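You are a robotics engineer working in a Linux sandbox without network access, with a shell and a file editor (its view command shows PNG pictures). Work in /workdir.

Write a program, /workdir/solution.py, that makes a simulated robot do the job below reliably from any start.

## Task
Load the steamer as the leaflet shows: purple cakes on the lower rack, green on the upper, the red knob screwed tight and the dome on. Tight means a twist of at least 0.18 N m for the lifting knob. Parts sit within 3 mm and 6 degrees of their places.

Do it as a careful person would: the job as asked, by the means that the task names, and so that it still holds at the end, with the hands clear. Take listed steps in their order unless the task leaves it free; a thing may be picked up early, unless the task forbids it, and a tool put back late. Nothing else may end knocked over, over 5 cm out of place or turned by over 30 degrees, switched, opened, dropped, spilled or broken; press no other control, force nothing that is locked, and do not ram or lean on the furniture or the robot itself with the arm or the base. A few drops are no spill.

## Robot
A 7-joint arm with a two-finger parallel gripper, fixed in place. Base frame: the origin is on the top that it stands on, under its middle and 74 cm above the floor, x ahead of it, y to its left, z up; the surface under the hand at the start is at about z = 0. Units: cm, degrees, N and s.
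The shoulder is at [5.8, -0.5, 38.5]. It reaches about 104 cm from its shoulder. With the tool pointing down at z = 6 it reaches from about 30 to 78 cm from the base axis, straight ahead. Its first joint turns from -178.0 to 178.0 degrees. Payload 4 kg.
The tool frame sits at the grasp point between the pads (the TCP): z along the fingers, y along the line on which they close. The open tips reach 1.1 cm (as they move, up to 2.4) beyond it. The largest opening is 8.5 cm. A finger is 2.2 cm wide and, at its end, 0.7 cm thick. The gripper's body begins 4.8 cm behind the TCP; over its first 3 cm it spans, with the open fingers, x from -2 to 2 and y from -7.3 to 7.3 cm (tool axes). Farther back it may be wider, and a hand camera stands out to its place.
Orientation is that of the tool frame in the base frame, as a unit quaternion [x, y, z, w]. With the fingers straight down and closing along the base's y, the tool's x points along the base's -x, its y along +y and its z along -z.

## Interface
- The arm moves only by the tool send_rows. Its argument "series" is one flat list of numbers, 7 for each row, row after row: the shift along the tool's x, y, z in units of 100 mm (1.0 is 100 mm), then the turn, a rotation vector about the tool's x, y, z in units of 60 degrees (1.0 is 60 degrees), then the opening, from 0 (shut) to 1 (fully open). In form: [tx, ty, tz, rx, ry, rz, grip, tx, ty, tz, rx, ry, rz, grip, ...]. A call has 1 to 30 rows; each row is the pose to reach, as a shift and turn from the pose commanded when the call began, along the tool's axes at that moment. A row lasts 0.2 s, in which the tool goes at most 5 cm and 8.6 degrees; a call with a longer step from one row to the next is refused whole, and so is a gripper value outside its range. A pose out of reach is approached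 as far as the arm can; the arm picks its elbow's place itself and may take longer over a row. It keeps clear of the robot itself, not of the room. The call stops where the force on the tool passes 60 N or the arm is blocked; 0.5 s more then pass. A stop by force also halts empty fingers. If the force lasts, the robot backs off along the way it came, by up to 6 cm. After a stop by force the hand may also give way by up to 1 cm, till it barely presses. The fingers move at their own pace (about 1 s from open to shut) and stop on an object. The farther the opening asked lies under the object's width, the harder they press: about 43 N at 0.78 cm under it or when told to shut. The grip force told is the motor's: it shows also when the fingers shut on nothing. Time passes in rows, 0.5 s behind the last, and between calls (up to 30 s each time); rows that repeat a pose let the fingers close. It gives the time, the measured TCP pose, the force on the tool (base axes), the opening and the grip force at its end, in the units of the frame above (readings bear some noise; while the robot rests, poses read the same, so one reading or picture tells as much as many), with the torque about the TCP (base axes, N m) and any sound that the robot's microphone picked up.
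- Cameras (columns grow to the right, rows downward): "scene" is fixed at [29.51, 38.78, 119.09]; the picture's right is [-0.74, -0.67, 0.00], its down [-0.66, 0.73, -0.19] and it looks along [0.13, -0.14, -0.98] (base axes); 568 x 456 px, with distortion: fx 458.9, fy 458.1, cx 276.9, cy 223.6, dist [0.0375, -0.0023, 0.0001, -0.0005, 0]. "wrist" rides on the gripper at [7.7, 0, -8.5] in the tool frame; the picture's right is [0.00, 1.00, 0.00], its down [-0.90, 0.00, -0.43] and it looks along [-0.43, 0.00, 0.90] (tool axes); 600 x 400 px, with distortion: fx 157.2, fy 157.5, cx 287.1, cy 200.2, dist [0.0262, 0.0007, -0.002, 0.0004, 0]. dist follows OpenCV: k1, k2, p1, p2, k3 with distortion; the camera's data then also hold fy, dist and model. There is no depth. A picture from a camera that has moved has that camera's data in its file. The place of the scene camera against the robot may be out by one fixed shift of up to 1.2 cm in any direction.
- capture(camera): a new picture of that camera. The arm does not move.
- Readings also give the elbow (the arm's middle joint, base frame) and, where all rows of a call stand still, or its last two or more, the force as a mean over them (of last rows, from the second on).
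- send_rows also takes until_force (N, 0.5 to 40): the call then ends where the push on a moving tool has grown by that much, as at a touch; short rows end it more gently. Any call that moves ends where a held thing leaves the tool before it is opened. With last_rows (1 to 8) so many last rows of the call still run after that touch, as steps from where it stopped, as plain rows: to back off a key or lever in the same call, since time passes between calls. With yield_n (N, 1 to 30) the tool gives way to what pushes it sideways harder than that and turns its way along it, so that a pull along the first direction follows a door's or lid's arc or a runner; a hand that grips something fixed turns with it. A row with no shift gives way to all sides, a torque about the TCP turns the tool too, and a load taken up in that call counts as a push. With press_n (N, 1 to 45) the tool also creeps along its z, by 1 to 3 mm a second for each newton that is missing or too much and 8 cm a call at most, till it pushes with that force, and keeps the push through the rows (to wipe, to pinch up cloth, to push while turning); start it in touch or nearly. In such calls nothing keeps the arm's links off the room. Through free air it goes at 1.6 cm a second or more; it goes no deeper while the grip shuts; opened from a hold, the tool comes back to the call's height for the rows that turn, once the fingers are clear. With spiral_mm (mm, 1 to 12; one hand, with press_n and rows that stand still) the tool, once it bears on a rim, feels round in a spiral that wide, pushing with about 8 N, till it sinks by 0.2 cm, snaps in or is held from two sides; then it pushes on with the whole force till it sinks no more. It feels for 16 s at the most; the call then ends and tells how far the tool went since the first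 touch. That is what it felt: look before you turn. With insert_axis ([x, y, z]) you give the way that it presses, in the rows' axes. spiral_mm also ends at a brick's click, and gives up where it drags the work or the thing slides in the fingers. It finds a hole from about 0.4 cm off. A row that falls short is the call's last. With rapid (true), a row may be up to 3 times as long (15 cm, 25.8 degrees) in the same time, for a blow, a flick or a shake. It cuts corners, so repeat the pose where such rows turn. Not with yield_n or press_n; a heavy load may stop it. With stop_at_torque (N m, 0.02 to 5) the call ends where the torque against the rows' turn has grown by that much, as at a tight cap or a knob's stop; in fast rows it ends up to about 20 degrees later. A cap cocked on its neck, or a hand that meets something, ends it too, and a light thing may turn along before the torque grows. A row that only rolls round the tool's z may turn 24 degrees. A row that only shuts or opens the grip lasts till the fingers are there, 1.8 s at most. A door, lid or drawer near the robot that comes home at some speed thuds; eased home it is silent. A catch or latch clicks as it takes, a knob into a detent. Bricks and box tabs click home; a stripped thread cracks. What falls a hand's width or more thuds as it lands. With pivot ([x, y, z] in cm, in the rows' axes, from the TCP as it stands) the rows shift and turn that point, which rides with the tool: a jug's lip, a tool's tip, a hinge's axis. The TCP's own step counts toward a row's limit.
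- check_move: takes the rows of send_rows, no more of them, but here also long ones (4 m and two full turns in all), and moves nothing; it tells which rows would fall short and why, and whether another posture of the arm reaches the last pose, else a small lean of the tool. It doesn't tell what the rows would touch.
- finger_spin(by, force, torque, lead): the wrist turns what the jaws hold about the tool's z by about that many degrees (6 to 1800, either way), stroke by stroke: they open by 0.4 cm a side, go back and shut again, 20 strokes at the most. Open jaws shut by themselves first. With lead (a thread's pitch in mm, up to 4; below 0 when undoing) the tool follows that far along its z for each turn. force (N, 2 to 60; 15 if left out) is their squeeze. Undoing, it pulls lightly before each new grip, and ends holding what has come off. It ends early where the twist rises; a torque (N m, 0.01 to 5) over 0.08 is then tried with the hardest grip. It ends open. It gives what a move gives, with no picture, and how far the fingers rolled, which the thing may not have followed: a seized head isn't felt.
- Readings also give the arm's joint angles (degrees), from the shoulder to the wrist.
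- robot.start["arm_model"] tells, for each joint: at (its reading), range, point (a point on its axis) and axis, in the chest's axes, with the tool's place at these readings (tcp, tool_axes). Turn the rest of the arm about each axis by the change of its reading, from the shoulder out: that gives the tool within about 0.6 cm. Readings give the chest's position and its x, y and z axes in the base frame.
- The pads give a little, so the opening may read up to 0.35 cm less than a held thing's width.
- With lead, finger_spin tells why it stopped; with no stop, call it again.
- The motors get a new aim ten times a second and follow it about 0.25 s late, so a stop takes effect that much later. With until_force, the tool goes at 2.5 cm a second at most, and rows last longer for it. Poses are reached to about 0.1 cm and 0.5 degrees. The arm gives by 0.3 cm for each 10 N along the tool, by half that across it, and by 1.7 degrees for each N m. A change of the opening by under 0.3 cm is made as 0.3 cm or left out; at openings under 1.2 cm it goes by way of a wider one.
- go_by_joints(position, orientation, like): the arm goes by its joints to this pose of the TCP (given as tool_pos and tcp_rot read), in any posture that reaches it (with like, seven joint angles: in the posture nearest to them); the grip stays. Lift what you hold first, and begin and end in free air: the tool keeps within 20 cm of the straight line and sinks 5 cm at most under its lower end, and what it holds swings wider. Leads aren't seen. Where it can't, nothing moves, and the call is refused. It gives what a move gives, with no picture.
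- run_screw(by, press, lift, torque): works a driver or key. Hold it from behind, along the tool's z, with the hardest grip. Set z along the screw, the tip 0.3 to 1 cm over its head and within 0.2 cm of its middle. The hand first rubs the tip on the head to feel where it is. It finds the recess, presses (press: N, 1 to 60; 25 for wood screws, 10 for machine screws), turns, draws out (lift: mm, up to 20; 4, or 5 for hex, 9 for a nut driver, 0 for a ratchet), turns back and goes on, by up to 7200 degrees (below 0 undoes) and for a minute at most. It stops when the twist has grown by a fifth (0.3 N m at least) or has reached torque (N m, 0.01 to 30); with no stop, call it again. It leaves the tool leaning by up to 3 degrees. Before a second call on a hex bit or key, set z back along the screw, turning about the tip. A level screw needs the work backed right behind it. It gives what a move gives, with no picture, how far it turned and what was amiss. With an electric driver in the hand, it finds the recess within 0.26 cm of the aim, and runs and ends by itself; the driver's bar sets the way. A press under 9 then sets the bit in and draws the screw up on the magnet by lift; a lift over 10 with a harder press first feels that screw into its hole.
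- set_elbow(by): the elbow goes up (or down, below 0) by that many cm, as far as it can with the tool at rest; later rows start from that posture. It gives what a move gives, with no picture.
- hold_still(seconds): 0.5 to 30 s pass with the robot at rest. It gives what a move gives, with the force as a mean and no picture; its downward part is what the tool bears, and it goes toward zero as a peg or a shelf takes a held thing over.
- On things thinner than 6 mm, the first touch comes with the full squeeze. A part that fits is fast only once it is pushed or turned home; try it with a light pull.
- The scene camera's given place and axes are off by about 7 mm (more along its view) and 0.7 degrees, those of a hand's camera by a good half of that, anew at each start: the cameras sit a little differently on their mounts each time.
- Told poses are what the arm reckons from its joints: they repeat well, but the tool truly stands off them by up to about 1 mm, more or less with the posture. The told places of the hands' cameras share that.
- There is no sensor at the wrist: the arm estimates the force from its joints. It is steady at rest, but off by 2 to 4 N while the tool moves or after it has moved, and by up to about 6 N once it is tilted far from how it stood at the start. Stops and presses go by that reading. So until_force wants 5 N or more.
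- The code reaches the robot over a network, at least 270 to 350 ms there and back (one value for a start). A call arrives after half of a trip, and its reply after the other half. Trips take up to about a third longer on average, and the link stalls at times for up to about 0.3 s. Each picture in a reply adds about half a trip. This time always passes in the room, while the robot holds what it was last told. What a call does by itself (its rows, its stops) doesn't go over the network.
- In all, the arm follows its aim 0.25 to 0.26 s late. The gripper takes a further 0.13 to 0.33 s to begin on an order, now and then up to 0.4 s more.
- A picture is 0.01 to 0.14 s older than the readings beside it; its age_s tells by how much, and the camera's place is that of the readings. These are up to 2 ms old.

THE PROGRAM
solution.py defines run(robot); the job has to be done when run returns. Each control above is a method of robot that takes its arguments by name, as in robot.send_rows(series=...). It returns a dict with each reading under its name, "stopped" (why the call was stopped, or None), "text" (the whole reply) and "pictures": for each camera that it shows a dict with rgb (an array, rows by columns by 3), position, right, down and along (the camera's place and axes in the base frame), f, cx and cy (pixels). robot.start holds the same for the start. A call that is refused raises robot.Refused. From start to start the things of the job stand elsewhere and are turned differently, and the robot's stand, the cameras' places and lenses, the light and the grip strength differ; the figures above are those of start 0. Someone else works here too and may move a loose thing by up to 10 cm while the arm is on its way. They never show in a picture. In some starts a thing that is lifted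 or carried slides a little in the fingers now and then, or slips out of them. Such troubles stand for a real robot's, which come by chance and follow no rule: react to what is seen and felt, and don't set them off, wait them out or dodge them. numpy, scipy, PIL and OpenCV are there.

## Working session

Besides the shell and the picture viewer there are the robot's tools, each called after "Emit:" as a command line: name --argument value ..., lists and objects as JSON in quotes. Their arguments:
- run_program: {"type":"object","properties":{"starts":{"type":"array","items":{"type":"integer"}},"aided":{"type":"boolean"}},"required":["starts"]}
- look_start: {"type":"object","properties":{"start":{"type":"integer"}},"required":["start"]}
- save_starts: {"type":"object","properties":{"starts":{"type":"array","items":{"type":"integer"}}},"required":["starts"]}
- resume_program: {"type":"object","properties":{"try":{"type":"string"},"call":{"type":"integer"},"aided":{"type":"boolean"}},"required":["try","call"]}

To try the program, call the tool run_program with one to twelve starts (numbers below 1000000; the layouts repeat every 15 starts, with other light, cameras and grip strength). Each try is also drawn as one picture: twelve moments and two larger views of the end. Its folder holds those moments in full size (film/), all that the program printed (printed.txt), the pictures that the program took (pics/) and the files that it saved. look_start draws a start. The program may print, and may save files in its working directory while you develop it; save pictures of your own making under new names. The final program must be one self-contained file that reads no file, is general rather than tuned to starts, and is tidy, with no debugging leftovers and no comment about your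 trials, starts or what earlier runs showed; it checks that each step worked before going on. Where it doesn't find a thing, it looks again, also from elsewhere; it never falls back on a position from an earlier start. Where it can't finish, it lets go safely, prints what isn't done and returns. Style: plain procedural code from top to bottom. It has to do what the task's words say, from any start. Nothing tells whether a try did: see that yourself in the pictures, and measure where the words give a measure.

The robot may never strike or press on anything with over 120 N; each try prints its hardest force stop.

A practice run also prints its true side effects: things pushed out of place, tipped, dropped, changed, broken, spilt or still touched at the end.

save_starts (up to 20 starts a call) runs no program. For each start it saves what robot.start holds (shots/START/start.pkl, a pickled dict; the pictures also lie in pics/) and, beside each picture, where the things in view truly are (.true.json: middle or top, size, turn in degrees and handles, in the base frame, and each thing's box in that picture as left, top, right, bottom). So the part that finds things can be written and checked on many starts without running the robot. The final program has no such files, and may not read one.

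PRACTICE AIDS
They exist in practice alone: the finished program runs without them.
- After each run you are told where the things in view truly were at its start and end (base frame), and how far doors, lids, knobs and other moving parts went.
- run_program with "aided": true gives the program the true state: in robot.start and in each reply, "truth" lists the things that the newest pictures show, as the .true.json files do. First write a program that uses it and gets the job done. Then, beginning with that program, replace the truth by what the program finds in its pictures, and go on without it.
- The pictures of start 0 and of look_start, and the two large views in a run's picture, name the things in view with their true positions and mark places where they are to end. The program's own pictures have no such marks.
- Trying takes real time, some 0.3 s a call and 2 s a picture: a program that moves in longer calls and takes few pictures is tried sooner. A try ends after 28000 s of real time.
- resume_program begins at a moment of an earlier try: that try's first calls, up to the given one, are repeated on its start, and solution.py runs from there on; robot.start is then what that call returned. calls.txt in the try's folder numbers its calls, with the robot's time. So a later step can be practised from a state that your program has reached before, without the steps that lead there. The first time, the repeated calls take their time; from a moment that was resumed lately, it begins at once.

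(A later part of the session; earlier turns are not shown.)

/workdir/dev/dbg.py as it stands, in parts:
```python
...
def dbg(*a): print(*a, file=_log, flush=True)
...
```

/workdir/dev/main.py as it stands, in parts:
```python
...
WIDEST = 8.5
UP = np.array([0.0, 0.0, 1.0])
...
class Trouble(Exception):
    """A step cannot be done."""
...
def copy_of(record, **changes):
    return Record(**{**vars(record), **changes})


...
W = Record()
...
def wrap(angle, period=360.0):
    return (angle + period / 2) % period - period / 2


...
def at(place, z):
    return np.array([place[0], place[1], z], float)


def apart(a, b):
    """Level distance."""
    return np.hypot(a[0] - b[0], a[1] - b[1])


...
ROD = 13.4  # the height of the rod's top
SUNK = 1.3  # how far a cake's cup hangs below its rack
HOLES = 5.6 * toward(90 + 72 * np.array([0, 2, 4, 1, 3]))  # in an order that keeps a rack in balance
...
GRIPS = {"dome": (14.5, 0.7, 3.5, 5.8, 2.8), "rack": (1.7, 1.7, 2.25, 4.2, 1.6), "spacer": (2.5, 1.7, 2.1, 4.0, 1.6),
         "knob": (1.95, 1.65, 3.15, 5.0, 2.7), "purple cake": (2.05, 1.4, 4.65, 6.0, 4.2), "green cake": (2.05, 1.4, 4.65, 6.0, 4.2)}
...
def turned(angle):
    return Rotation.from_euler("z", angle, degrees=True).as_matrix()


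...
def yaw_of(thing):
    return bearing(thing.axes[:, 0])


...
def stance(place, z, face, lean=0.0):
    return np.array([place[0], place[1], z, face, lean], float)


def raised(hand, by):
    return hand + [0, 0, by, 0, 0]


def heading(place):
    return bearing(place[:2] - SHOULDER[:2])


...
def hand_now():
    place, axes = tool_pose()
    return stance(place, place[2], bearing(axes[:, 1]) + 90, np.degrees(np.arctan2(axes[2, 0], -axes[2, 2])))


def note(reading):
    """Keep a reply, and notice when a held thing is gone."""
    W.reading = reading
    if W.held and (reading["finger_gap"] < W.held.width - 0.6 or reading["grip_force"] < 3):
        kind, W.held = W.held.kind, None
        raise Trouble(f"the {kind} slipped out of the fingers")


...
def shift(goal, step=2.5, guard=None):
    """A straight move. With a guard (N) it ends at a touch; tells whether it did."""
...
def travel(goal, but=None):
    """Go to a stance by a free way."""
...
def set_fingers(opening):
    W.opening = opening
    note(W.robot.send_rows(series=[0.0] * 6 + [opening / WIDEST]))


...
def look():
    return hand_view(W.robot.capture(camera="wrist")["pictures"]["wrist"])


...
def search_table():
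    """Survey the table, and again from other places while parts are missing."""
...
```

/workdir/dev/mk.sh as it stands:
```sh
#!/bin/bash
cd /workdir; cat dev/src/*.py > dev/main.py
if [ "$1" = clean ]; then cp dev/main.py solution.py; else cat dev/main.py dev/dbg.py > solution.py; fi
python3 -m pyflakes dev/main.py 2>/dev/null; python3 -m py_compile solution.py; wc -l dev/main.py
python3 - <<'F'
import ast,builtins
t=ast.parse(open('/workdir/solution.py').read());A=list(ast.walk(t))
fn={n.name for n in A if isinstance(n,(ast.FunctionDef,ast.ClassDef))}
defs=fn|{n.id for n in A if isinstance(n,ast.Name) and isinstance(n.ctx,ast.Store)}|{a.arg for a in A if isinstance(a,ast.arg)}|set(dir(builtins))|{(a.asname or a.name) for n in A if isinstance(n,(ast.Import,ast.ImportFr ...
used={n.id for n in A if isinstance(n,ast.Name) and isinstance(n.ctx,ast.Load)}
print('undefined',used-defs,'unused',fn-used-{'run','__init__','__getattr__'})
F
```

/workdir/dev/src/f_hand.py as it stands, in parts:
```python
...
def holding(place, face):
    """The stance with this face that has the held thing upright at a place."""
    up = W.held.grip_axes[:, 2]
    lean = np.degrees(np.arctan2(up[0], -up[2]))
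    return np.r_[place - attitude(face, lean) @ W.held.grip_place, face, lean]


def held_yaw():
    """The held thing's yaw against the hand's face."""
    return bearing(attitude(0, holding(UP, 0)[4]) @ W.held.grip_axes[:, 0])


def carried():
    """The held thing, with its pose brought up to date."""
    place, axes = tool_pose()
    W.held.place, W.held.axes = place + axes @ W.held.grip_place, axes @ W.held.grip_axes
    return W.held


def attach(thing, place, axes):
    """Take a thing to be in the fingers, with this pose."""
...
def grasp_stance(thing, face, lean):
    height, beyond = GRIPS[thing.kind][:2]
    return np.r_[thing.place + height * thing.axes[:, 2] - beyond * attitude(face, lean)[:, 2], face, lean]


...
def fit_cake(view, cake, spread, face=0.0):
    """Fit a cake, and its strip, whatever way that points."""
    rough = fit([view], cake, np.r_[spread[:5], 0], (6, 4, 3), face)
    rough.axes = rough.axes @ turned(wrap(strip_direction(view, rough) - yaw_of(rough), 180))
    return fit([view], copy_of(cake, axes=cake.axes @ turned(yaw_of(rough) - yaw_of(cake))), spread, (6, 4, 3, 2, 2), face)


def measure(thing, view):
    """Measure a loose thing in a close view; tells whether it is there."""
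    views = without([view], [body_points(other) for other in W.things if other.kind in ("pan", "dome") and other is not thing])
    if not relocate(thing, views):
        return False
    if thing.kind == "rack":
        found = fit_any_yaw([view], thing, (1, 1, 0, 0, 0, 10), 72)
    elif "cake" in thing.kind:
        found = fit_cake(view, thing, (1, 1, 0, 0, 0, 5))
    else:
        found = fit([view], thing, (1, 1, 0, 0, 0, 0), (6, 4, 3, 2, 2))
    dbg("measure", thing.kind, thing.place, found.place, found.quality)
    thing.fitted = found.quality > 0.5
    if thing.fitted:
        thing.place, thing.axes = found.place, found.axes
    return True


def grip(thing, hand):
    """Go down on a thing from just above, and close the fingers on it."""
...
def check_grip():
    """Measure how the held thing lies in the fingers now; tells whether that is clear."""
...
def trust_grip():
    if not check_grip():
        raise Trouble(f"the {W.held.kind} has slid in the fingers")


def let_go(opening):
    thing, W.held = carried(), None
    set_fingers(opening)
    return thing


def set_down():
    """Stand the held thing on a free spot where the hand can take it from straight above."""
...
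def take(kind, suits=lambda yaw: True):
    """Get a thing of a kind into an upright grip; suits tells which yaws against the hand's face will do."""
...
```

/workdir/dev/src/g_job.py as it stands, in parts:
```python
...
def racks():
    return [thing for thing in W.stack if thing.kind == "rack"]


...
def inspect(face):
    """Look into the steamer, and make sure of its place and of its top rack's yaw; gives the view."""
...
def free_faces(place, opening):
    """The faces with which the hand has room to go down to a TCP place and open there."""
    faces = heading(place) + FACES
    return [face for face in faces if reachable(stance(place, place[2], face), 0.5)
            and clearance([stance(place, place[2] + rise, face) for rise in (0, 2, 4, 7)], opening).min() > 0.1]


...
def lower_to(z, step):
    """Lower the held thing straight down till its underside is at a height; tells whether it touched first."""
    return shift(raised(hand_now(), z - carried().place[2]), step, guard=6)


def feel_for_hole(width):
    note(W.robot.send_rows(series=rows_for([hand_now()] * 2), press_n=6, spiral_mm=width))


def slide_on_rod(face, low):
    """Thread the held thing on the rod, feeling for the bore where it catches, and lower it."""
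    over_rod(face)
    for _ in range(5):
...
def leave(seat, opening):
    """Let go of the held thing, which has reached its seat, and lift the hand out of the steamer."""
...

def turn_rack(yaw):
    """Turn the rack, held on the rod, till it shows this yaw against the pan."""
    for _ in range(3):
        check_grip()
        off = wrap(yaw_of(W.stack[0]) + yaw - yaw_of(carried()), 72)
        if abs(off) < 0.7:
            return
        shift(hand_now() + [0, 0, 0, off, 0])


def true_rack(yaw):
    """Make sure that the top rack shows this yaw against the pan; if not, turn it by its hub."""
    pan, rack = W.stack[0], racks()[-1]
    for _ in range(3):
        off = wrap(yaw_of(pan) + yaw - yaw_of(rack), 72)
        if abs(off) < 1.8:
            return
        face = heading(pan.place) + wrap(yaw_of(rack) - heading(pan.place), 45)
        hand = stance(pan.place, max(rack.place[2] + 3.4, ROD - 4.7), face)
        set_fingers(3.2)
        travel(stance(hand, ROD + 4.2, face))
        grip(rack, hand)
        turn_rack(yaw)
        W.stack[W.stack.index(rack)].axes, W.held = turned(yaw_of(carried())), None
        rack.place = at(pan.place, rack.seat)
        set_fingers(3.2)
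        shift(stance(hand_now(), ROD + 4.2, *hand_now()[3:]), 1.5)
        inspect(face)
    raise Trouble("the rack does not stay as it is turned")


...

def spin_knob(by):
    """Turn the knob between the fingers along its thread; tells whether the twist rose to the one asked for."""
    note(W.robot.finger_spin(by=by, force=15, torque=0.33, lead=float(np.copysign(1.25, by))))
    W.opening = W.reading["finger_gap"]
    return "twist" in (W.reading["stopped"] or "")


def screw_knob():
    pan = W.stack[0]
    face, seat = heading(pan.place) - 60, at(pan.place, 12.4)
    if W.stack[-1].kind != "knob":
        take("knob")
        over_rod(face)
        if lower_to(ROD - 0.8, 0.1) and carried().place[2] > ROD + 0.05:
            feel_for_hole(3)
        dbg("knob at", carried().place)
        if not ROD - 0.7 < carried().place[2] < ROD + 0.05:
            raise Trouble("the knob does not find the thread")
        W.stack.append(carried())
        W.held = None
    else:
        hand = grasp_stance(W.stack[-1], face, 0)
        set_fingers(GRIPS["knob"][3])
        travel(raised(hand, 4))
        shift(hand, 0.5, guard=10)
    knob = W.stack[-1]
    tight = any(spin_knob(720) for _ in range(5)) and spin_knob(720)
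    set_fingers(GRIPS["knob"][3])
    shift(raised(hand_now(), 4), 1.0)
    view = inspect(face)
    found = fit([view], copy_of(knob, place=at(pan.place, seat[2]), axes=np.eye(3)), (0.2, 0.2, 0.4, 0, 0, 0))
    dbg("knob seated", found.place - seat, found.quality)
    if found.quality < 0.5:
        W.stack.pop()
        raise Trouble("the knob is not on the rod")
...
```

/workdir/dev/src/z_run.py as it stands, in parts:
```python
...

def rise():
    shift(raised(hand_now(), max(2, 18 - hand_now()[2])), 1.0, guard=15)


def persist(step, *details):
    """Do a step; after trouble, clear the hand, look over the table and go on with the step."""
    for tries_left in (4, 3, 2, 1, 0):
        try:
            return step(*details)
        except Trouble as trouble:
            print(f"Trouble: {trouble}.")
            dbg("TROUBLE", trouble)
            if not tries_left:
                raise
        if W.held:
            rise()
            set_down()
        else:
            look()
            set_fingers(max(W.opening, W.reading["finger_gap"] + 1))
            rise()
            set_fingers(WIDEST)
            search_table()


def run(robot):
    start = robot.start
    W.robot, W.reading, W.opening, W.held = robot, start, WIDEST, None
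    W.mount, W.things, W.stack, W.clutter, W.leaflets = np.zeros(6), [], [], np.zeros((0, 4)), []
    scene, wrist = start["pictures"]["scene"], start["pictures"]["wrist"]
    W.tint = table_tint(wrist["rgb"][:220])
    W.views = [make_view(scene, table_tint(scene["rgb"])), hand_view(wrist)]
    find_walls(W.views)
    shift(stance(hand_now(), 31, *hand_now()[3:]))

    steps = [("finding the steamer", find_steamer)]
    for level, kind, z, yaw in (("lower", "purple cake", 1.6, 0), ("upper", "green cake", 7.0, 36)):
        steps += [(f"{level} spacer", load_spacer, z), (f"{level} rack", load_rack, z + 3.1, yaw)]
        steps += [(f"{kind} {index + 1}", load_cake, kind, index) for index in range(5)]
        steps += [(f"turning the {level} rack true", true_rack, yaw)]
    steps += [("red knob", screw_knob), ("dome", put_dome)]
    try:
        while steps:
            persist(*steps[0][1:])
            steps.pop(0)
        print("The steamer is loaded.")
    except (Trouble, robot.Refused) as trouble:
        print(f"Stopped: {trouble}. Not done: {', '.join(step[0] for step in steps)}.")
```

Emit:
resume_program --try "019_start11" --call 445 --aided true

```text
start 11: the program crashed; ended at 932 s after 23 calls; force stops 0; side effects: steamer knob is still touched; picture: runs/020_start11/film.png
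truly, at the start (base frame, cm): spacer tube middle [32.4, 14.4, 1.6], turned -87.0 degrees; steaming rack middle [57.0, 21.7, 1.2], turned -135.0 degrees; purple cake cup middle [25.0, 1.3, 1.9], turned 130.0 degrees; purple cake cup middle [30.3, -26.5, 1.9], turned 123.0 degrees; purple cake cup middle [65.9, 44.5, 1.9], turned -97.0 degrees; purple cake cup middle [24.7, -21.0, 1.9], turned -85.0 degrees; purple cake cup middle [35.4, -18.8, 1.9], turned 68.0 degrees; spacer tube middle [37.5, 23.7, 1.6], turned -136.0 degrees; steaming rack middle [71.0, 7.7, 1.2], turned -135.0 degrees; green cake cup middle [44.0, 41.8, 1.9], turned 63.0 degrees; green cake cup middle [71.3, 27.5, 1.9], turned 116.0 degrees; green cake cup middle [13.6, -24.5, 1.9], turned -116.0 degrees; green cake cup middle [20.2, -33.8, 1.9], turned 46.0 degrees; green cake cup middle [95.1, 5.4, 1.9], turned -171.0 degrees; glass dome middle [43.3, -33.9, 7.6], turned -132.0 degrees; lifting knob middle [47.8, 29.8, 1.2], turned -55.0 degrees
truly, at the end (base frame, cm): steaming rack middle [48.2, -3.9, 11.9], turned -169.0 degrees; purple cake cup middle [53.2, -1.3, 6.0], turned -134.0 degrees; purple cake cup middle [52.1, -7.8, 6.0], turned -134.0 degrees; purple cake cup middle [42.7, -3.0, 6.0], turned 44.0 degrees; purple cake cup middle [47.4, 1.7, 6.0], turned 46.0 degrees; steaming rack middle [48.2, -3.8, 6.5], turned -135.0 degrees; green cake cup middle [44.2, -0.1, 11.4], turned 45.0 degrees; green cake cup middle [50.6, 1.2, 11.4], turned 49.0 degrees; green cake cup middle [43.3, -6.6, 11.4], turned -134.0 degrees; green cake cup middle [53.8, -4.6, 11.4], turned 47.0 degrees; green cake cup middle [49.3, -9.3, 11.4], turned -133.0 degrees; glass dome middle [43.3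, -33.9, 7.6], turned -132.0 degrees; lifting knob middle [48.1, -4.0, 15.0], turned -161.0 degrees; steamer pan middle [48.1, -3.9, 7.4], turned -134.0 degrees; leaflet middle [74.7, -16.7, 13.3], turned -135.0 degrees
tool got"] lowered 846.5
[ 48.8   -3.54  16.62 -64.26   0.7 ] [1.8, -0.4, -0.6] ['the tool went since the first touch: [0.14, -0.12, -0.3]', 'stopped in row 2: it sank and bears again, or is held from two sides; the commanded pose is now the measured one'] felt 854.4
[ 48.79  -3.56  16.57 -64.93   0.55] [1.7, 0.7, -1.1] ['the tool went since the first touch: [-0.01, -0.01, -0.05]', 'stopped in row 2: it sank and bears again, or is held from two sides; the commanded pose is now the measured one'] felt again 860.0
     lifting knob [48.8, -3.5, 15.5] [-0.07  0.01  2.2 ] 1
[ 48.87  -3.34  17.79 -64.42   0.06] [0.0, 0.0, 1.6] [] above 0.15 0 863.3
[ 48.84  -3.35  16.83 -64.42   0.06] [-0.1, -0.1, 0.6] ["stopped in row 15: the force on the tool changed by as much as was asked; the commanded pose now lies on the row's line, as far along as the tool got"] lowered 867.1
[ 48.37  -3.49  16.53 -64.27   0.29] [0.0, 1.1, -0.9] ['the tool went since the first touch: [-0.5, -0.14, -0.3]', 'stopped in row 2: it sank and bears again, or is held from two sides; the commanded pose is now the measured one'] felt 876.8
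[ 48.4   -3.5   16.41 -59.85   0.16] [-0.2, 7.1, 3.6] ['the tool went since the first touch: [0.04, -0.01, -0.11]'] felt again 894.3
     lifting knob [48.3, -3.8, 15.4] [-0.06  0.05  2.11] 0
[ 48.38  -3.73  17.72 -64.84   0.1 ] [0.8, 0.9, -0.2] [] above -0.3 -0.3 897.8
[ 48.36  -3.67  16.68 -64.68   0.1 ] [0.5, 0.3, 0.9] ["stopped in row 15: the force on the tool changed by as much as was asked; the commanded pose now lies on the row's line, as far along as the tool got"] lowered 901.5
[ 48.19  -3.81  16.4  -64.94   0.66] [1.5, 1.2, -0.5] ['the tool went since the first touch: [-0.2, -0.15, -0.29]', 'stopped in row 2: it sank and bears again, or is held from two sides; the commanded pose is now the measured one'] felt 912.3
[ 48.16  -3.83  16.25 -67.82   1.02] [1.1, 1.9, 6.2] ['the tool went since the first touch: [0.0, 0.01, -0.13]'] felt again 929.7
Traceback (most recent call last):
  File "solution.py", line 1433, in run
    shift(stance(hand_now(), h0[2], *h0[3:]), 0.3)
    ~~~~~^^^^^^^^^^^^^^^^^^^^^^^^^^^^^^^^^^^^^^^^^
  File "solution.py", line 613, in shift
    raise Trouble("a move was cut short")
<run_path>.Trouble: a move was cut short
```

```bash
cd /workdir; cut -c1-260 runs/020_start11/printed.txt | head -40; tail -5 runs/020_start11/trace.txt | cut -c1-330
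```

```text
[ 48.73  -3.37  17.73 -64.52   0.09] [2.6, 1.1, 0.2] [] start 816.6
[ 48.72  -3.35  17.71 -64.52  -0.16] [2.7, 0.8, 0.4] [] above 0 0 817.7
[ 48.79  -3.36  17.01 -64.52  -0.19] [1.8, 0.2, 1.2] ["stopped in row 12: the force on the tool changed by as much as was asked; the commanded pose now lies on the row's line, as far along as the tool got"] lowered 821.0
[ 48.81  -3.59  16.71 -64.42  -0.54] [1.8, 0.8, 0.9] ['the tool went since the first touch: [0.02, -0.22, -0.29]', 'stopped in row 2: it sank and bears again, or is held from two sides; the commanded pose is now the measured one'] felt 831.3
[ 48.85  -3.6   16.66 -64.26  -1.01] [2.9, 0.6, 0.5] ['the tool went since the first touch: [0.03, -0.01, -0.05]', 'stopped in row 2: it sank and bears again, or is held from two sides; the commanded pose is now the measured one'] felt again 839.9
     lifting knob [48.8, -3.6, 15.4] [-0.05  0.05  2.35] 1
[ 48.69  -3.41  17.72 -64.27   0.09] [1.6, 0.1, -1.8] [] above -0.1 -0.1 843.1
[ 48.62  -3.4   16.93 -64.27   0.23] [0.7, 0.4, -0.8] ["stopped in row 13: the force on the tool changed by as much as was asked; the commanded pose now lies on the row's line, as far along as the tool got"] lowered 846.5
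[ 48.8   -3.54  16.62 -64.26   0.7 ] [1.8, -0.4, -0.6] ['the tool went since the first touch: [0.14, -0.12, -0.3]', 'stopped in row 2: it sank and bears again, or is held from two sides; the commanded pose is now the measured one'] felt 854.4
[ 48.79  -3.56  16.57 -64.93   0.55] [1.7, 0.7, -1.1] ['the tool went since the first touch: [-0.01, -0.01, -0.05]', 'stopped in row 2: it sank and bears again, or is held from two sides; the commanded pose is now the measured one'] felt again 860.0
     lifting knob [48.8, -3.5, 15.5] [-0.07  0.01  2.2 ] 1
[ 48.87  -3.34  17.79 -64.42   0.06] [0.0, 0.0, 1.6] [] above 0.15 0 863.3
[ 48.84  -3.35  16.83 -64.42   0.06] [-0.1, -0.1, 0.6] ["stopped in row 15: the force on the tool changed by as much as was asked; the commanded pose now lies on the row's line, as far along as the tool got"] lowered 867.1
[ 48.37  -3.49  16.53 -64.27   0.29] [0.0, 1.1, -0.9] ['the tool went since the first touch: [-0.5, -0.14, -0.3]', 'stopped in row 2: it sank and bears again, or is held from two sides; the commanded pose is now the measured one'] felt 876.8
[ 48.4   -3.5   16.41 -59.85   0.16] [-0.2, 7.1, 3.6] ['the tool went since the first touch: [0.04, -0.01, -0.11]'] felt again 894.3
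     lifting knob [48.3, -3.8, 15.4] [-0.06  0.05  2.11] 0
[ 48.38  -3.73  17.72 -64.84   0.1 ] [0.8, 0.9, -0.2] [] above -0.3 -0.3 897.8
[ 48.36  -3.67  16.68 -64.68   0.1 ] [0.5, 0.3, 0.9] ["stopped in row 15: the force on the tool changed by as much as was asked; the commanded pose now lies on the row's line, as far along as the tool got"] lowered 901.5
[ 48.19  -3.81  16.4  -64.94   0.66] [1.5, 1.2, -0.5] ['the tool went since the first touch: [-0.2, -0.15, -0.29]', 'stopped in row 2: it sank and bears again, or is held from two sides; the commanded pose is now the measured one'] felt 912.3
[ 48.16  -3.83  16.25 -67.82   1.02] [1.1, 1.9, 6.2] ['the tool went since the first touch: [0.0, 0.01, -0.13]'] felt again 929.7
Traceback (most recent call last):
  File "solution.py", line 1433, in run
    shift(stance(hand_now(), h0[2], *h0[3:]), 0.3)
    ~~~~~^^^^^^^^^^^^^^^^^^^^^^^^^^^^^^^^^^^^^^^^^
  File "solution.py", line 613, in shift
    raise Trouble("a move was cut short")
<run_path>.Trouble: a move was cut short
16 shift 1  t898 [ 48.38  -3.73  17.72 -64.84   0.1 ] [  2  34  10 109  -9  38 -51] F [0.8, 0.9, -0.2] 3.17 15.2 
17 shift 16 {'until_force': 6} t902 [ 48.36  -3.67  16.68 -64.68   0.1 ] [  2  35  10 110  -9  36 -51] F [0.5, 0.3, 0.9] 3.17 15.1 ['stopped in row 15: the force on the tool changed by as much as was asked; the commanded pose now lies on the r']
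18 feel_for_hole 2 {'press_n': 6, 'spiral_mm': 3} t912 [ 48.19  -3.81  16.4  -64.94   0.66] [  2  35  10 110  -9  36 -52] F [1.5, 1.2, -0.5] 3.17 15.1 ['the tool went since the first touch: [-0.2, -0.15, -0.29]', 'stopped in row 2: it sank and bears again, or is held from two sides; the commanded pose is now the measured o']
19 feel_for_hole 2 {'press_n': 6, 'spiral_mm': 3} t930 [ 48.16  -3.83  16.25 -67.82   1.02] [  3  35  12 111 -10  35 -53] F [1.1, 1.9, 6.2] 3.17 14.9 ['the tool went since the first touch: [0.0, 0.01, -0.13]']
20 shift 5  t932 [ 48.15  -4.    16.92 -64.93  -0.04] [  2  34  10 110 -10  37 -50] F [1.2, -1.9, -14.2] 3.17 14.3 
```

```bash
cd /workdir/dev; cat p5.py p4.py; cat > q1.py <<'F'
import sys,glob,re,numpy as np
num=lambda l:[float(x) for x in re.findall(r'-?\d+\.?\d*(?:e-?\d+)?',l)]
H={'cake':1.9,'rack':1.15,'spacer':1.55,'knob':1.2,'dome':7.55}
R={}
for d in sorted(glob.glob('/workdir/runs/01[89]*')):
    L=open(d+'/trace.txt').read().split('\n')
    for a,b in zip(L,L[1:]):
        if 'TRUTH held' in a and b.startswith('grip') and 'pan' not in a:
            k=[k for k in H if k in b][0];t=np.array(num(a)[:3]);v=num(b);p=np.array(v[:3])-[0,0,H[k]];q=p+v[3:6]
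            R.setdefault(k,[]).append(np.r_[p-t,q-t,int(d.split('start')[1])])
np.set_printoptions(precision=2,suppress=True,linewidth=200)
for k,v in R.items():
    v=np.array(v);print(k,len(v),'before/after mean',v.mean(0)[:6],'sd',v.std(0)[:6],'max',abs(v).max(0)[:6])
v=np.array(R['cake'])
for s in sorted(set(v[:,6])): print(s,v[v[:,6]==s][:,0].round(2),v[v[:,6]==s][:,3].round(2))
F
python3 q1.py
```

```text
from p4 import *
from scipy.optimize import least_squares
def collect(names=('015_start0','016_start1','016_start2','016_start3','016_start4')):
  D={}
  for name in names:
    r=Run(name);r.begin()
    for n,p in r.pics.items():
        if ('check_grip' in p['who'] or 'pick>look' in p['who']):
            v=r.view(n)
            if not v.truth: continue
            th,t=truth_held(v)
            if t['tilt']<1 and apart(th.place,v.hand)<4 and abs(v.hand[4])<3: D.setdefault(th.kind.split()[-1],[]).append((v,th,W.mount.copy(),'check_grip' in p['who']))
  return D
def box(l,w,z0,z1): return np.array([(x,y,z) for x in(-l,l) for y in(-w,w) for z in(z0,z1)])
def rings(*rz): return np.vstack([circle(a,z,48) for a,z in rz])
if __name__=='__main__':
  D=collect()
  M={'spacer':(lambda p:[rings((p[0],0),(p[1],2.9),(p[2],3.1))],[1.1,1.1,1.0]),
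     'knob':(lambda p:[rings((p[0],0),(p[0],1.0)),rings((p[1],p[2]),(p[3],2.2),(p[4],2.4))],[1.08,1.58,1.35,1.58,1.43]),
     'cake':(lambda p:[rings((p[0],0),(1.95,1.5)),rings((p[1],p[2]),(p[3],2.5),(p[4],3.15),(1.45,3.52),(.75,3.75)),box(p[5],p[6],p[7]-.08,p[7])],[1.7,2.33,1.6,2.33,1.95,.9,.2,3.85])}
  for kind,(mk,p0) in M.items():
    p0=np.array(p0);p=p0.copy();DD=D[kind][:80]
    for reach in (3,2,2):
        E=[]
        for v,t,m,h in DD:
            rows=snap(v,outline(v,[(x,1) for x in mk(p)],t.place,t.axes,m),reach)
            sup=np.array([(rows[:,5:7]@project(v,t.place+x@t.axes.T,m).T).max(1)-(rows[:,5:7]*project(v,t.place+rows[:,:3]@t.axes.T,m)).sum(1) for x in mk(p)])
            E.append((rows,abs(sup).argmin(0)))
        def res(q):
            out=[];ps=mk(q)
            for (v,t,m,h),(rows,idx) in zip(DD,E):
                o=np.zeros(len(rows))
                for i,x in enumerate(ps):
                    px=project(v,t.place+x@t.axes.T,m);k=idx==i
                    o[k]=(rows[k,5:7]@px.T).max(1)-(rows[k,5:7]*rows[k,3:5]).sum(1)
                out.append(o*(2 if h else 1))
            return np.concatenate(out+[(q-p0)*20])
        s=least_squares(res,p,loss='soft_l1',f_scale=.7,max_nfev=8);p=s.x
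    print(kind,len(DD),p,np.median(abs(s.fun)))
    main.shape=lambda t:[(x,1) for x in mk(p)];errs={0:[],1:[]}
    for v,t,m,h in DD:
        W.mount=m;f=fit([v],t,(.3,.05,.3,0,5,5*(kind=='cake')) if h else (1,1,0,0,0,5*(kind=='cake')),(4,3,2,2),v.hand[3]);errs[h].append(np.r_[(f.place+2*f.axes[:,2]-t.place-2*UP)@turned(v.hand[3]),f.axes[:,2]@toward(v.hand[3])*57,wrap(yaw_of(f)-yaw_of(t)),f.quality])
    for h in (0,1): print('  held' if h else '  table',np.mean(errs[h],0),np.std(errs[h],0),np.min(errs[h],0),np.max(errs[h],0))
from t2 import *
import main
HALF={'spacer':1.55,'knob':1.2,'cake':1.9,'rack':1.15,'dome':7.6}
def truth_held(v):
    p=v.hand[:3];t=min(v.truth,key=lambda t:np.linalg.norm(np.array(t['centre'])-p)) if v.truth else None
    k=[k for k in('spacer','knob','purple cake','green cake','rack','dome') if k in t['name']][0]
    return new_thing(k,np.array(t['centre'])-[0,0,HALF[k.split()[-1]]],t['yaw']),t
if __name__=='__main__':
  ims=[]
  for name in ('016_start1','016_start2','016_start3','016_start4'):
    r=Run(name);r.begin();seen={}
    for n,p in r.pics.items():
        if 'check_grip' in p['who'] and 'rack' not in p['who'] and 'dome' not in p['who'] and 'set_down' not in p['who']:
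            v=r.view(n);th,t=truth_held(v);seen[th.kind]=seen.get(th.kind,0)+1
            if seen[th.kind]<=1+(th.kind=='spacer'): ims.append(show(v,th,size=350,pad=14))
  sheet(ims,5)
spacer 22 before/after mean [-0.05  0.    0.01 -0.04  0.03  0.01] sd [0.09 0.05 0.04 0.1  0.07 0.04] max [0.39 0.12 0.09 0.41 0.2  0.09]
rack 79 before/after mean [-0.05  0.04 -0.   -0.04  0.05 -0.02] sd [0.1  0.08 0.06 0.09 0.09 0.04] max [0.46 0.23 0.16 0.42 0.22 0.12]
cake 137 before/after mean [-0.09 -0.01  0.   -0.13  0.01  0.01] sd [0.36 0.04 0.16 0.33 0.06 0.17] max [1.69 0.12 0.97 1.51 0.15 1.02]
knob 10 before/after mean [ 0.07  0.   -0.02  0.05  0.02  0.02] sd [0.04 0.04 0.07 0.04 0.06 0.05] max [0.13 0.07 0.22 0.16 0.12 0.09]
dome 9 before/after mean [-0.06  0.01  0.05 -0.01  0.07  0.1 ] sd [0.05 0.04 0.05 0.03 0.06 0.04] max [0.14 0.09 0.16 0.05 0.15 0.15]
5.0 [ 0.02  0.03  0.01  0.7  -0.06 -0.62  0.01  0.05  0.02 -0.37 -0.02 -0.01 -1.51  0.01] [ 0.02 -0.09 -0.05  0.64 -0.12 -0.59 -0.07  0.09  0.05 -0.4   0.07  0.01 -1.39 -0.01]
6.0 [ 0.03  0.04  0.38 -0.03 -0.02 -0.19  0.03 -0.03 -0.03  0.05 -0.66  0.03  0.03] [ 0.01 -0.14  0.3  -0.17 -0.14 -0.34 -0.16 -0.05 -0.05  0.   -0.59  0.02  0.08]
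7.0 [ 0.02 -0.41  0.13  0.08 -1.23  0.08  0.11  0.07 -0.44  0.04 -0.26  0.02  0.   -0.04  0.09] [-0.04 -0.41 -0.07 -0.08 -1.14 -0.05 -0.04 -0.02 -0.61 -0.02 -0.33 -0.01  0.02  0.07  0.07]
8.0 [ 0.57  0.05  0.09  0.01  0.01  0.01  0.06  0.04 -0.07 -0.1  -0.02] [ 0.56 -0.19 -0.23 -0.15 -0.19 -0.1  -0.05 -0.03 -0.04 -0.07  0.03]
9.0 [-0.03  0.06  0.07 -0.1   0.08 -0.64  0.09 -0.84  0.04 -0.34  0.01  0.03 -0.16] [-0.03 -0.15 -0.19 -0.21 -0.22 -0.77  0.1  -0.74  0.01 -0.46  0.03  0.03 -0.13]
10.0 [ 0.01  0.09  0.03  0.07 -0.6  -0.07 -0.02 -0.92  0.11  0.32 -0.06 -0.12 -0.66 -0.05] [-0.09 -0.13 -0.13 -0.08 -0.55 -0.09 -0.06 -0.83 -0.05  0.23 -0.03 -0.08 -0.71 -0.01]
11.0 [-0.05  0.73  0.03 -0.07 -0.1  -0.05  0.03 -0.27 -0.06 -0.01 -0.01 -0.12  0.03 -1.52  0.07] [-0.15  0.62 -0.11 -0.05 -0.14 -0.07 -0.07 -0.35 -0.08 -0.03 -0.02 -0.04  0.09 -1.36  0.05]
12.0 [-0.12  0.7  -0.01 -0.02 -0.07 -0.49 -0.03 -1.69 -0.03 -0.07 -0.72 -0.07 -0.07 -0.1 ] [-0.18  0.46 -0.11 -0.11 -0.14 -0.5  -0.15 -1.51 -0.04 -0.06 -0.81 -0.08 -0.02 -0.05]
13.0 [ 0.02  0.66 -0.07 -0.08 -0.05 -0.11 -0.11  0.56 -0.09 -0.79 -0.03 -0.93 -0.17 -0.02] [-0.15  0.59 -0.19 -0.16 -0.16 -0.13 -0.05  0.62 -0.14 -0.69 -0.02 -0.82 -0.1  -0.04]
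14.0 [ 0.08  0.04  0.02  0.34  0.04 -0.24 -0.02 -0.1   0.32  0.03 -0.03 -0.46 -0.09 -0.02] [-0.04 -0.08 -0.07  0.3  -0.08 -0.39 -0.04  0.01  0.32  0.05 -0.05 -0.35  0.01 -0.08]
```

```bash
cd /workdir/dev/src; python3 - <<'F'
import re
def sub(f,a,b):
    s=open(f).read(); assert s.count(a)==1,(f,a,s.count(a)); open(f,'w').write(s.replace(a,b))
g='g_job.py'
sub(g,'''    """Lower the held thing straight down till its underside is at a height; tells whether it touched first."""
    return shift(raised(hand_now(), z - carried().place[2]), step, guard=6)
''','''    """Lower the held thing straight down till its underside is at a height; tells whether it touched first.

    The force reading jumps as the arm starts, so a touch counts only when a second push gets no farther.
    """
    goal, stopped_at = raised(hand_now(), z - carried().place[2]), np.inf
    while shift(stance(hand_now(), *goal[2:]), step, guard=6):
        if hand_now()[2] > stopped_at - 0.15 or hand_now()[2] < goal[2] + 0.2:
            return True
        stopped_at = hand_now()[2]
    return False
''')
sub(g,'''def turn_rack(yaw):
    """Turn the rack, held on the rod, till it shows this yaw against the pan."""
    for _ in range(3):
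        check_grip()
        off = wrap(yaw_of(W.stack[0]) + yaw - yaw_of(carried()), 72)
        if abs(off) < 0.7:
''','''def turn_due(rack):
    """The turn that would bring a rack to the yaw that it is to have in the pan."""
    return wrap(yaw_of(W.stack[0]) + rack.pan_yaw - yaw_of(rack), 72)


def turn_rack():
    """Turn the rack, held on the rod, to its yaw."""
    for _ in range(3):
        check_grip()
        off = turn_due(carried())
        if abs(off) < 0.7:
''')
s=open(g).read()
a=s.index('def true_rack(yaw):');b=s.index('def spin_knob')
s=s[:a]+'''def true_rack():
    """Make sure that the top rack has its yaw; if not, turn it by its hub."""
    pan, rack = W.stack[0], racks()[-1]
    seat = at(pan.place, rack.place[2])
    for _ in range(3):
        if abs(turn_due(rack)) < 1.7:
            return
        face = heading(seat) + wrap(yaw_of(rack) - heading(seat), 45)
        hand = stance(seat, max(seat[2] + 3.4, ROD - 4.7), face)
        set_fingers(3.2)
        travel(stance(hand, ROD + 4.2, face))
        grip(rack, hand)
        try:
            turn_rack()
        finally:
            rack.place, rack.axes, W.held = seat, turned(yaw_of(carried() if W.held else rack)), None
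        set_fingers(3.2)
        shift(stance(hand_now(), ROD + 4.2, *hand_now()[3:]), 1.5)
        inspect(face)
    raise Trouble("the rack does not stay as it is turned")


def load_rack(z, yaw):
    pan = W.stack[0]
    if W.stack[-1].kind != "rack":
        rack = take("rack")
        rack.pan_yaw = yaw
        trust_grip()
        face = heading(pan.place)
        slide_on_rod(face + wrap(yaw_of(pan) + yaw - held_yaw() - face, 72), max(z + 0.1, 5.3))
        turn_rack()
        leave(at(pan.place, z), 3.2)
    inspect(hand_now()[3])
    true_rack()


def seat_of(index, turn=0.0):
    """The place of a cake in a hole of the top rack, were that turned by so much."""
    rack = racks()[-1]
    return rack.place + turned(turn) @ rack.axes @ (HOLES[index] - SUNK * UP)


def seat_cake(index, face):
    """Lower the held cake into a hole from above it, with its strip along the pan's handles.

    The rack turns freely on the rod and follows the cup, so the aim lies toward where the hole belongs.
    """
    seat = seat_of(index, np.clip(turn_due(racks()[-1]), -1.3, 1.3))
    shift(holding(seat + 4.5 * UP, face))
    trust_grip()
    face += wrap(yaw_of(W.stack[0]) - yaw_of(carried()), 180)
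    shift(holding(seat + 2.2 * UP, face))
    if lower_to(seat[2] + 0.4, 0.3) and carried().place[2] > seat[2] + 0.8:
        raise Trouble("the cake does not go into its hole")
    racks()[-1].cakes += 1
    leave(seat, 5.6)


def load_cake(kind, index):
    pan, rack = W.stack[0], racks()[-1]
    faces = free_faces(seat_of(index) + 3.9 * UP, 5.6)

    def faces_for(yaw):
        """The free faces that turn a cake, held with this yaw, along the pan's handles; the easiest first."""
        fitting = [face + off for face in faces for off in [wrap(yaw_of(pan) - yaw - face, 180)] if abs(off) < 5.5]
        return sorted(fitting, key=lambda face: abs(face - heading(pan.place)))

    if rack.cakes == index:
        take(kind, lambda yaw: bool(faces_for(yaw)))
        face = faces_for(held_yaw())[0]
        inspect(face)
        travel(holding(at(seat_of(index), ROD + 1.8), face))
        seat_cake(index, face)
    for _ in range(3):
        cake, view = W.stack[-1], inspect(hand_now()[3])
        found = fit_cake(view, copy_of(cake, place=seat_of(index)), (0.3, 0.3, 0.1, 0, 0, 5))
        off = wrap(yaw_of(found) + turn_due(rack) - yaw_of(pan), 180)
        dbg("seated", found.place - seat_of(index), off, found.quality)
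        if found.quality < 0.4 or apart(found.place, seat_of(index)) > 0.3:
            raise Trouble("the cake does not sit in its hole")
        true_rack()
        if abs(off) < 3.5:
            return
        face = min(faces, key=lambda face: abs(wrap(face - hand_now()[3])))
        cake.place, cake.axes = seat_of(index), turned(yaw_of(pan) + off - turn_due(rack))
        hand = grasp_stance(cake, face, 0)
        set_fingers(5.6)
        travel(stance(hand, ROD + 4.2, face))
        grip(cake, hand)
        W.stack.pop()
        rack.cakes -= 1
        shift(raised(hand, 2), 0.5)
        seat_cake(index, face)
    raise Trouble("the cake does not stay as it is turned")


'''+s[b:]
open(g,'w').write(s)
sub(g,'''    """Turn the knob between the fingers along its thread; tells whether the twist rose to the one asked for."""
    note(W.robot.finger_spin(by=by, force=15, torque=0.33, lead=float(np.copysign(1.25, by))))
    W.opening = W.reading["finger_gap"]
    return "twist" in (W.reading["stopped"] or "")
''','''    """Turn the knob down its thread, two turns at most; tells whether the twist rose to the one asked for."""
    if W.reading["finger_gap"] > 2:
        note(W.robot.finger_spin(by=720, force=15, torque=0.33, lead=1.25))
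        W.opening = W.reading["finger_gap"]
    return "twist" in (W.reading["stopped"] or "")
''')
sub(g,'def spin_knob(by):','def spin_knob():')
sub(g,'any(spin_knob(720) for _ in range(5)) and spin_knob(720)','any(spin_knob() for _ in range(5)) and spin_knob()')
sub(g,'''        if lower_to(ROD - 0.8, 0.1) and carried().place[2] > ROD + 0.05:
            feel_for_hole(3)
        dbg("knob at", carried().place)
        if not ROD - 0.7 < carried().place[2] < ROD + 0.05:
''','''        if lower_to(ROD - 0.8, 0.1) and carried().place[2] > ROD - 0.2:
            feel_for_hole(3)
        dbg("knob at", carried().place)
        if not ROD - 0.8 < carried().place[2] < ROD - 0.15:
''')
sub('f_hand.py','''        return False
    attach(thing, found.place, found.axes)
''','''        return False
    if "cake" in thing.kind:  # a cake's distance from the camera is less sure than its direction
        sight = thing.place + 2 * UP - view.origin
        prior, noise = np.diag([0.01, 0.01, 0.04]), 0.0025 * np.eye(3) + 0.04 * np.outer(sight, sight) / (sight @ sight)
        if np.linalg.norm(found.place - thing.place) < 0.5:
            found.place = thing.place + prior @ np.linalg.solve(prior + noise, found.place - thing.place)
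    attach(thing, found.place, found.axes)
''')
z='z_run.py'
s=open(z).read()
a=s.index('def rise():');b=s.index('def run(robot)')
s=s[:a]+'''def clear_hand():
    """Lift the hand out of the work, and put down what it holds."""
    if not W.held:
        look()
        set_fingers(min(max(W.opening, W.reading["finger_gap"] + 1), WIDEST))
    shift(raised(hand_now(), max(2, 18 - hand_now()[2])), 1.0, guard=12)
    if W.held:
        set_down()


def persist(step, *details):
    """Do a step; after trouble, clear the hand, look over the table and go on with the step."""
    for attempt in range(6):
        try:
            if attempt:
                was_held = W.held
                clear_hand()
                if not was_held:
                    set_fingers(WIDEST)
                    search_table()
            return step(*details)
        except (Trouble, W.robot.Refused) as trouble:
            print(f"Trouble: {trouble}.")
            dbg("TROUBLE", trouble)
    raise Trouble("a step failed again and again")


def give_up():
    """Leave the hand empty and clear; a thing that has no free spot is lowered till it rests, and let go there."""
    for _ in range(2):
        try:
            return clear_hand()
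        except (Trouble, W.robot.Refused):
            if W.held:
                lower_to(0, 0.5)
                let_go(GRIPS[W.held.kind][3])


'''+s[b:]
s=s.replace('''        steps += [(f"turning the {level} rack true", true_rack, yaw)]
''','')
s=s.replace('''    except (Trouble, robot.Refused) as trouble:
        print(f"Stopped: {trouble}. Not done: {', '.join(step[0] for step in steps)}.")''','''    except Trouble as trouble:
        print(f"Stopped: {trouble}. Not done: {', '.join(step[0] for step in steps)}.")
        give_up()
''')
open(z,'w').write(s.rstrip('\n')+'\n')
F
cd /workdir; dev/mk.sh
```

```text
1423 dev/main.py
undefined set() unused set()
```

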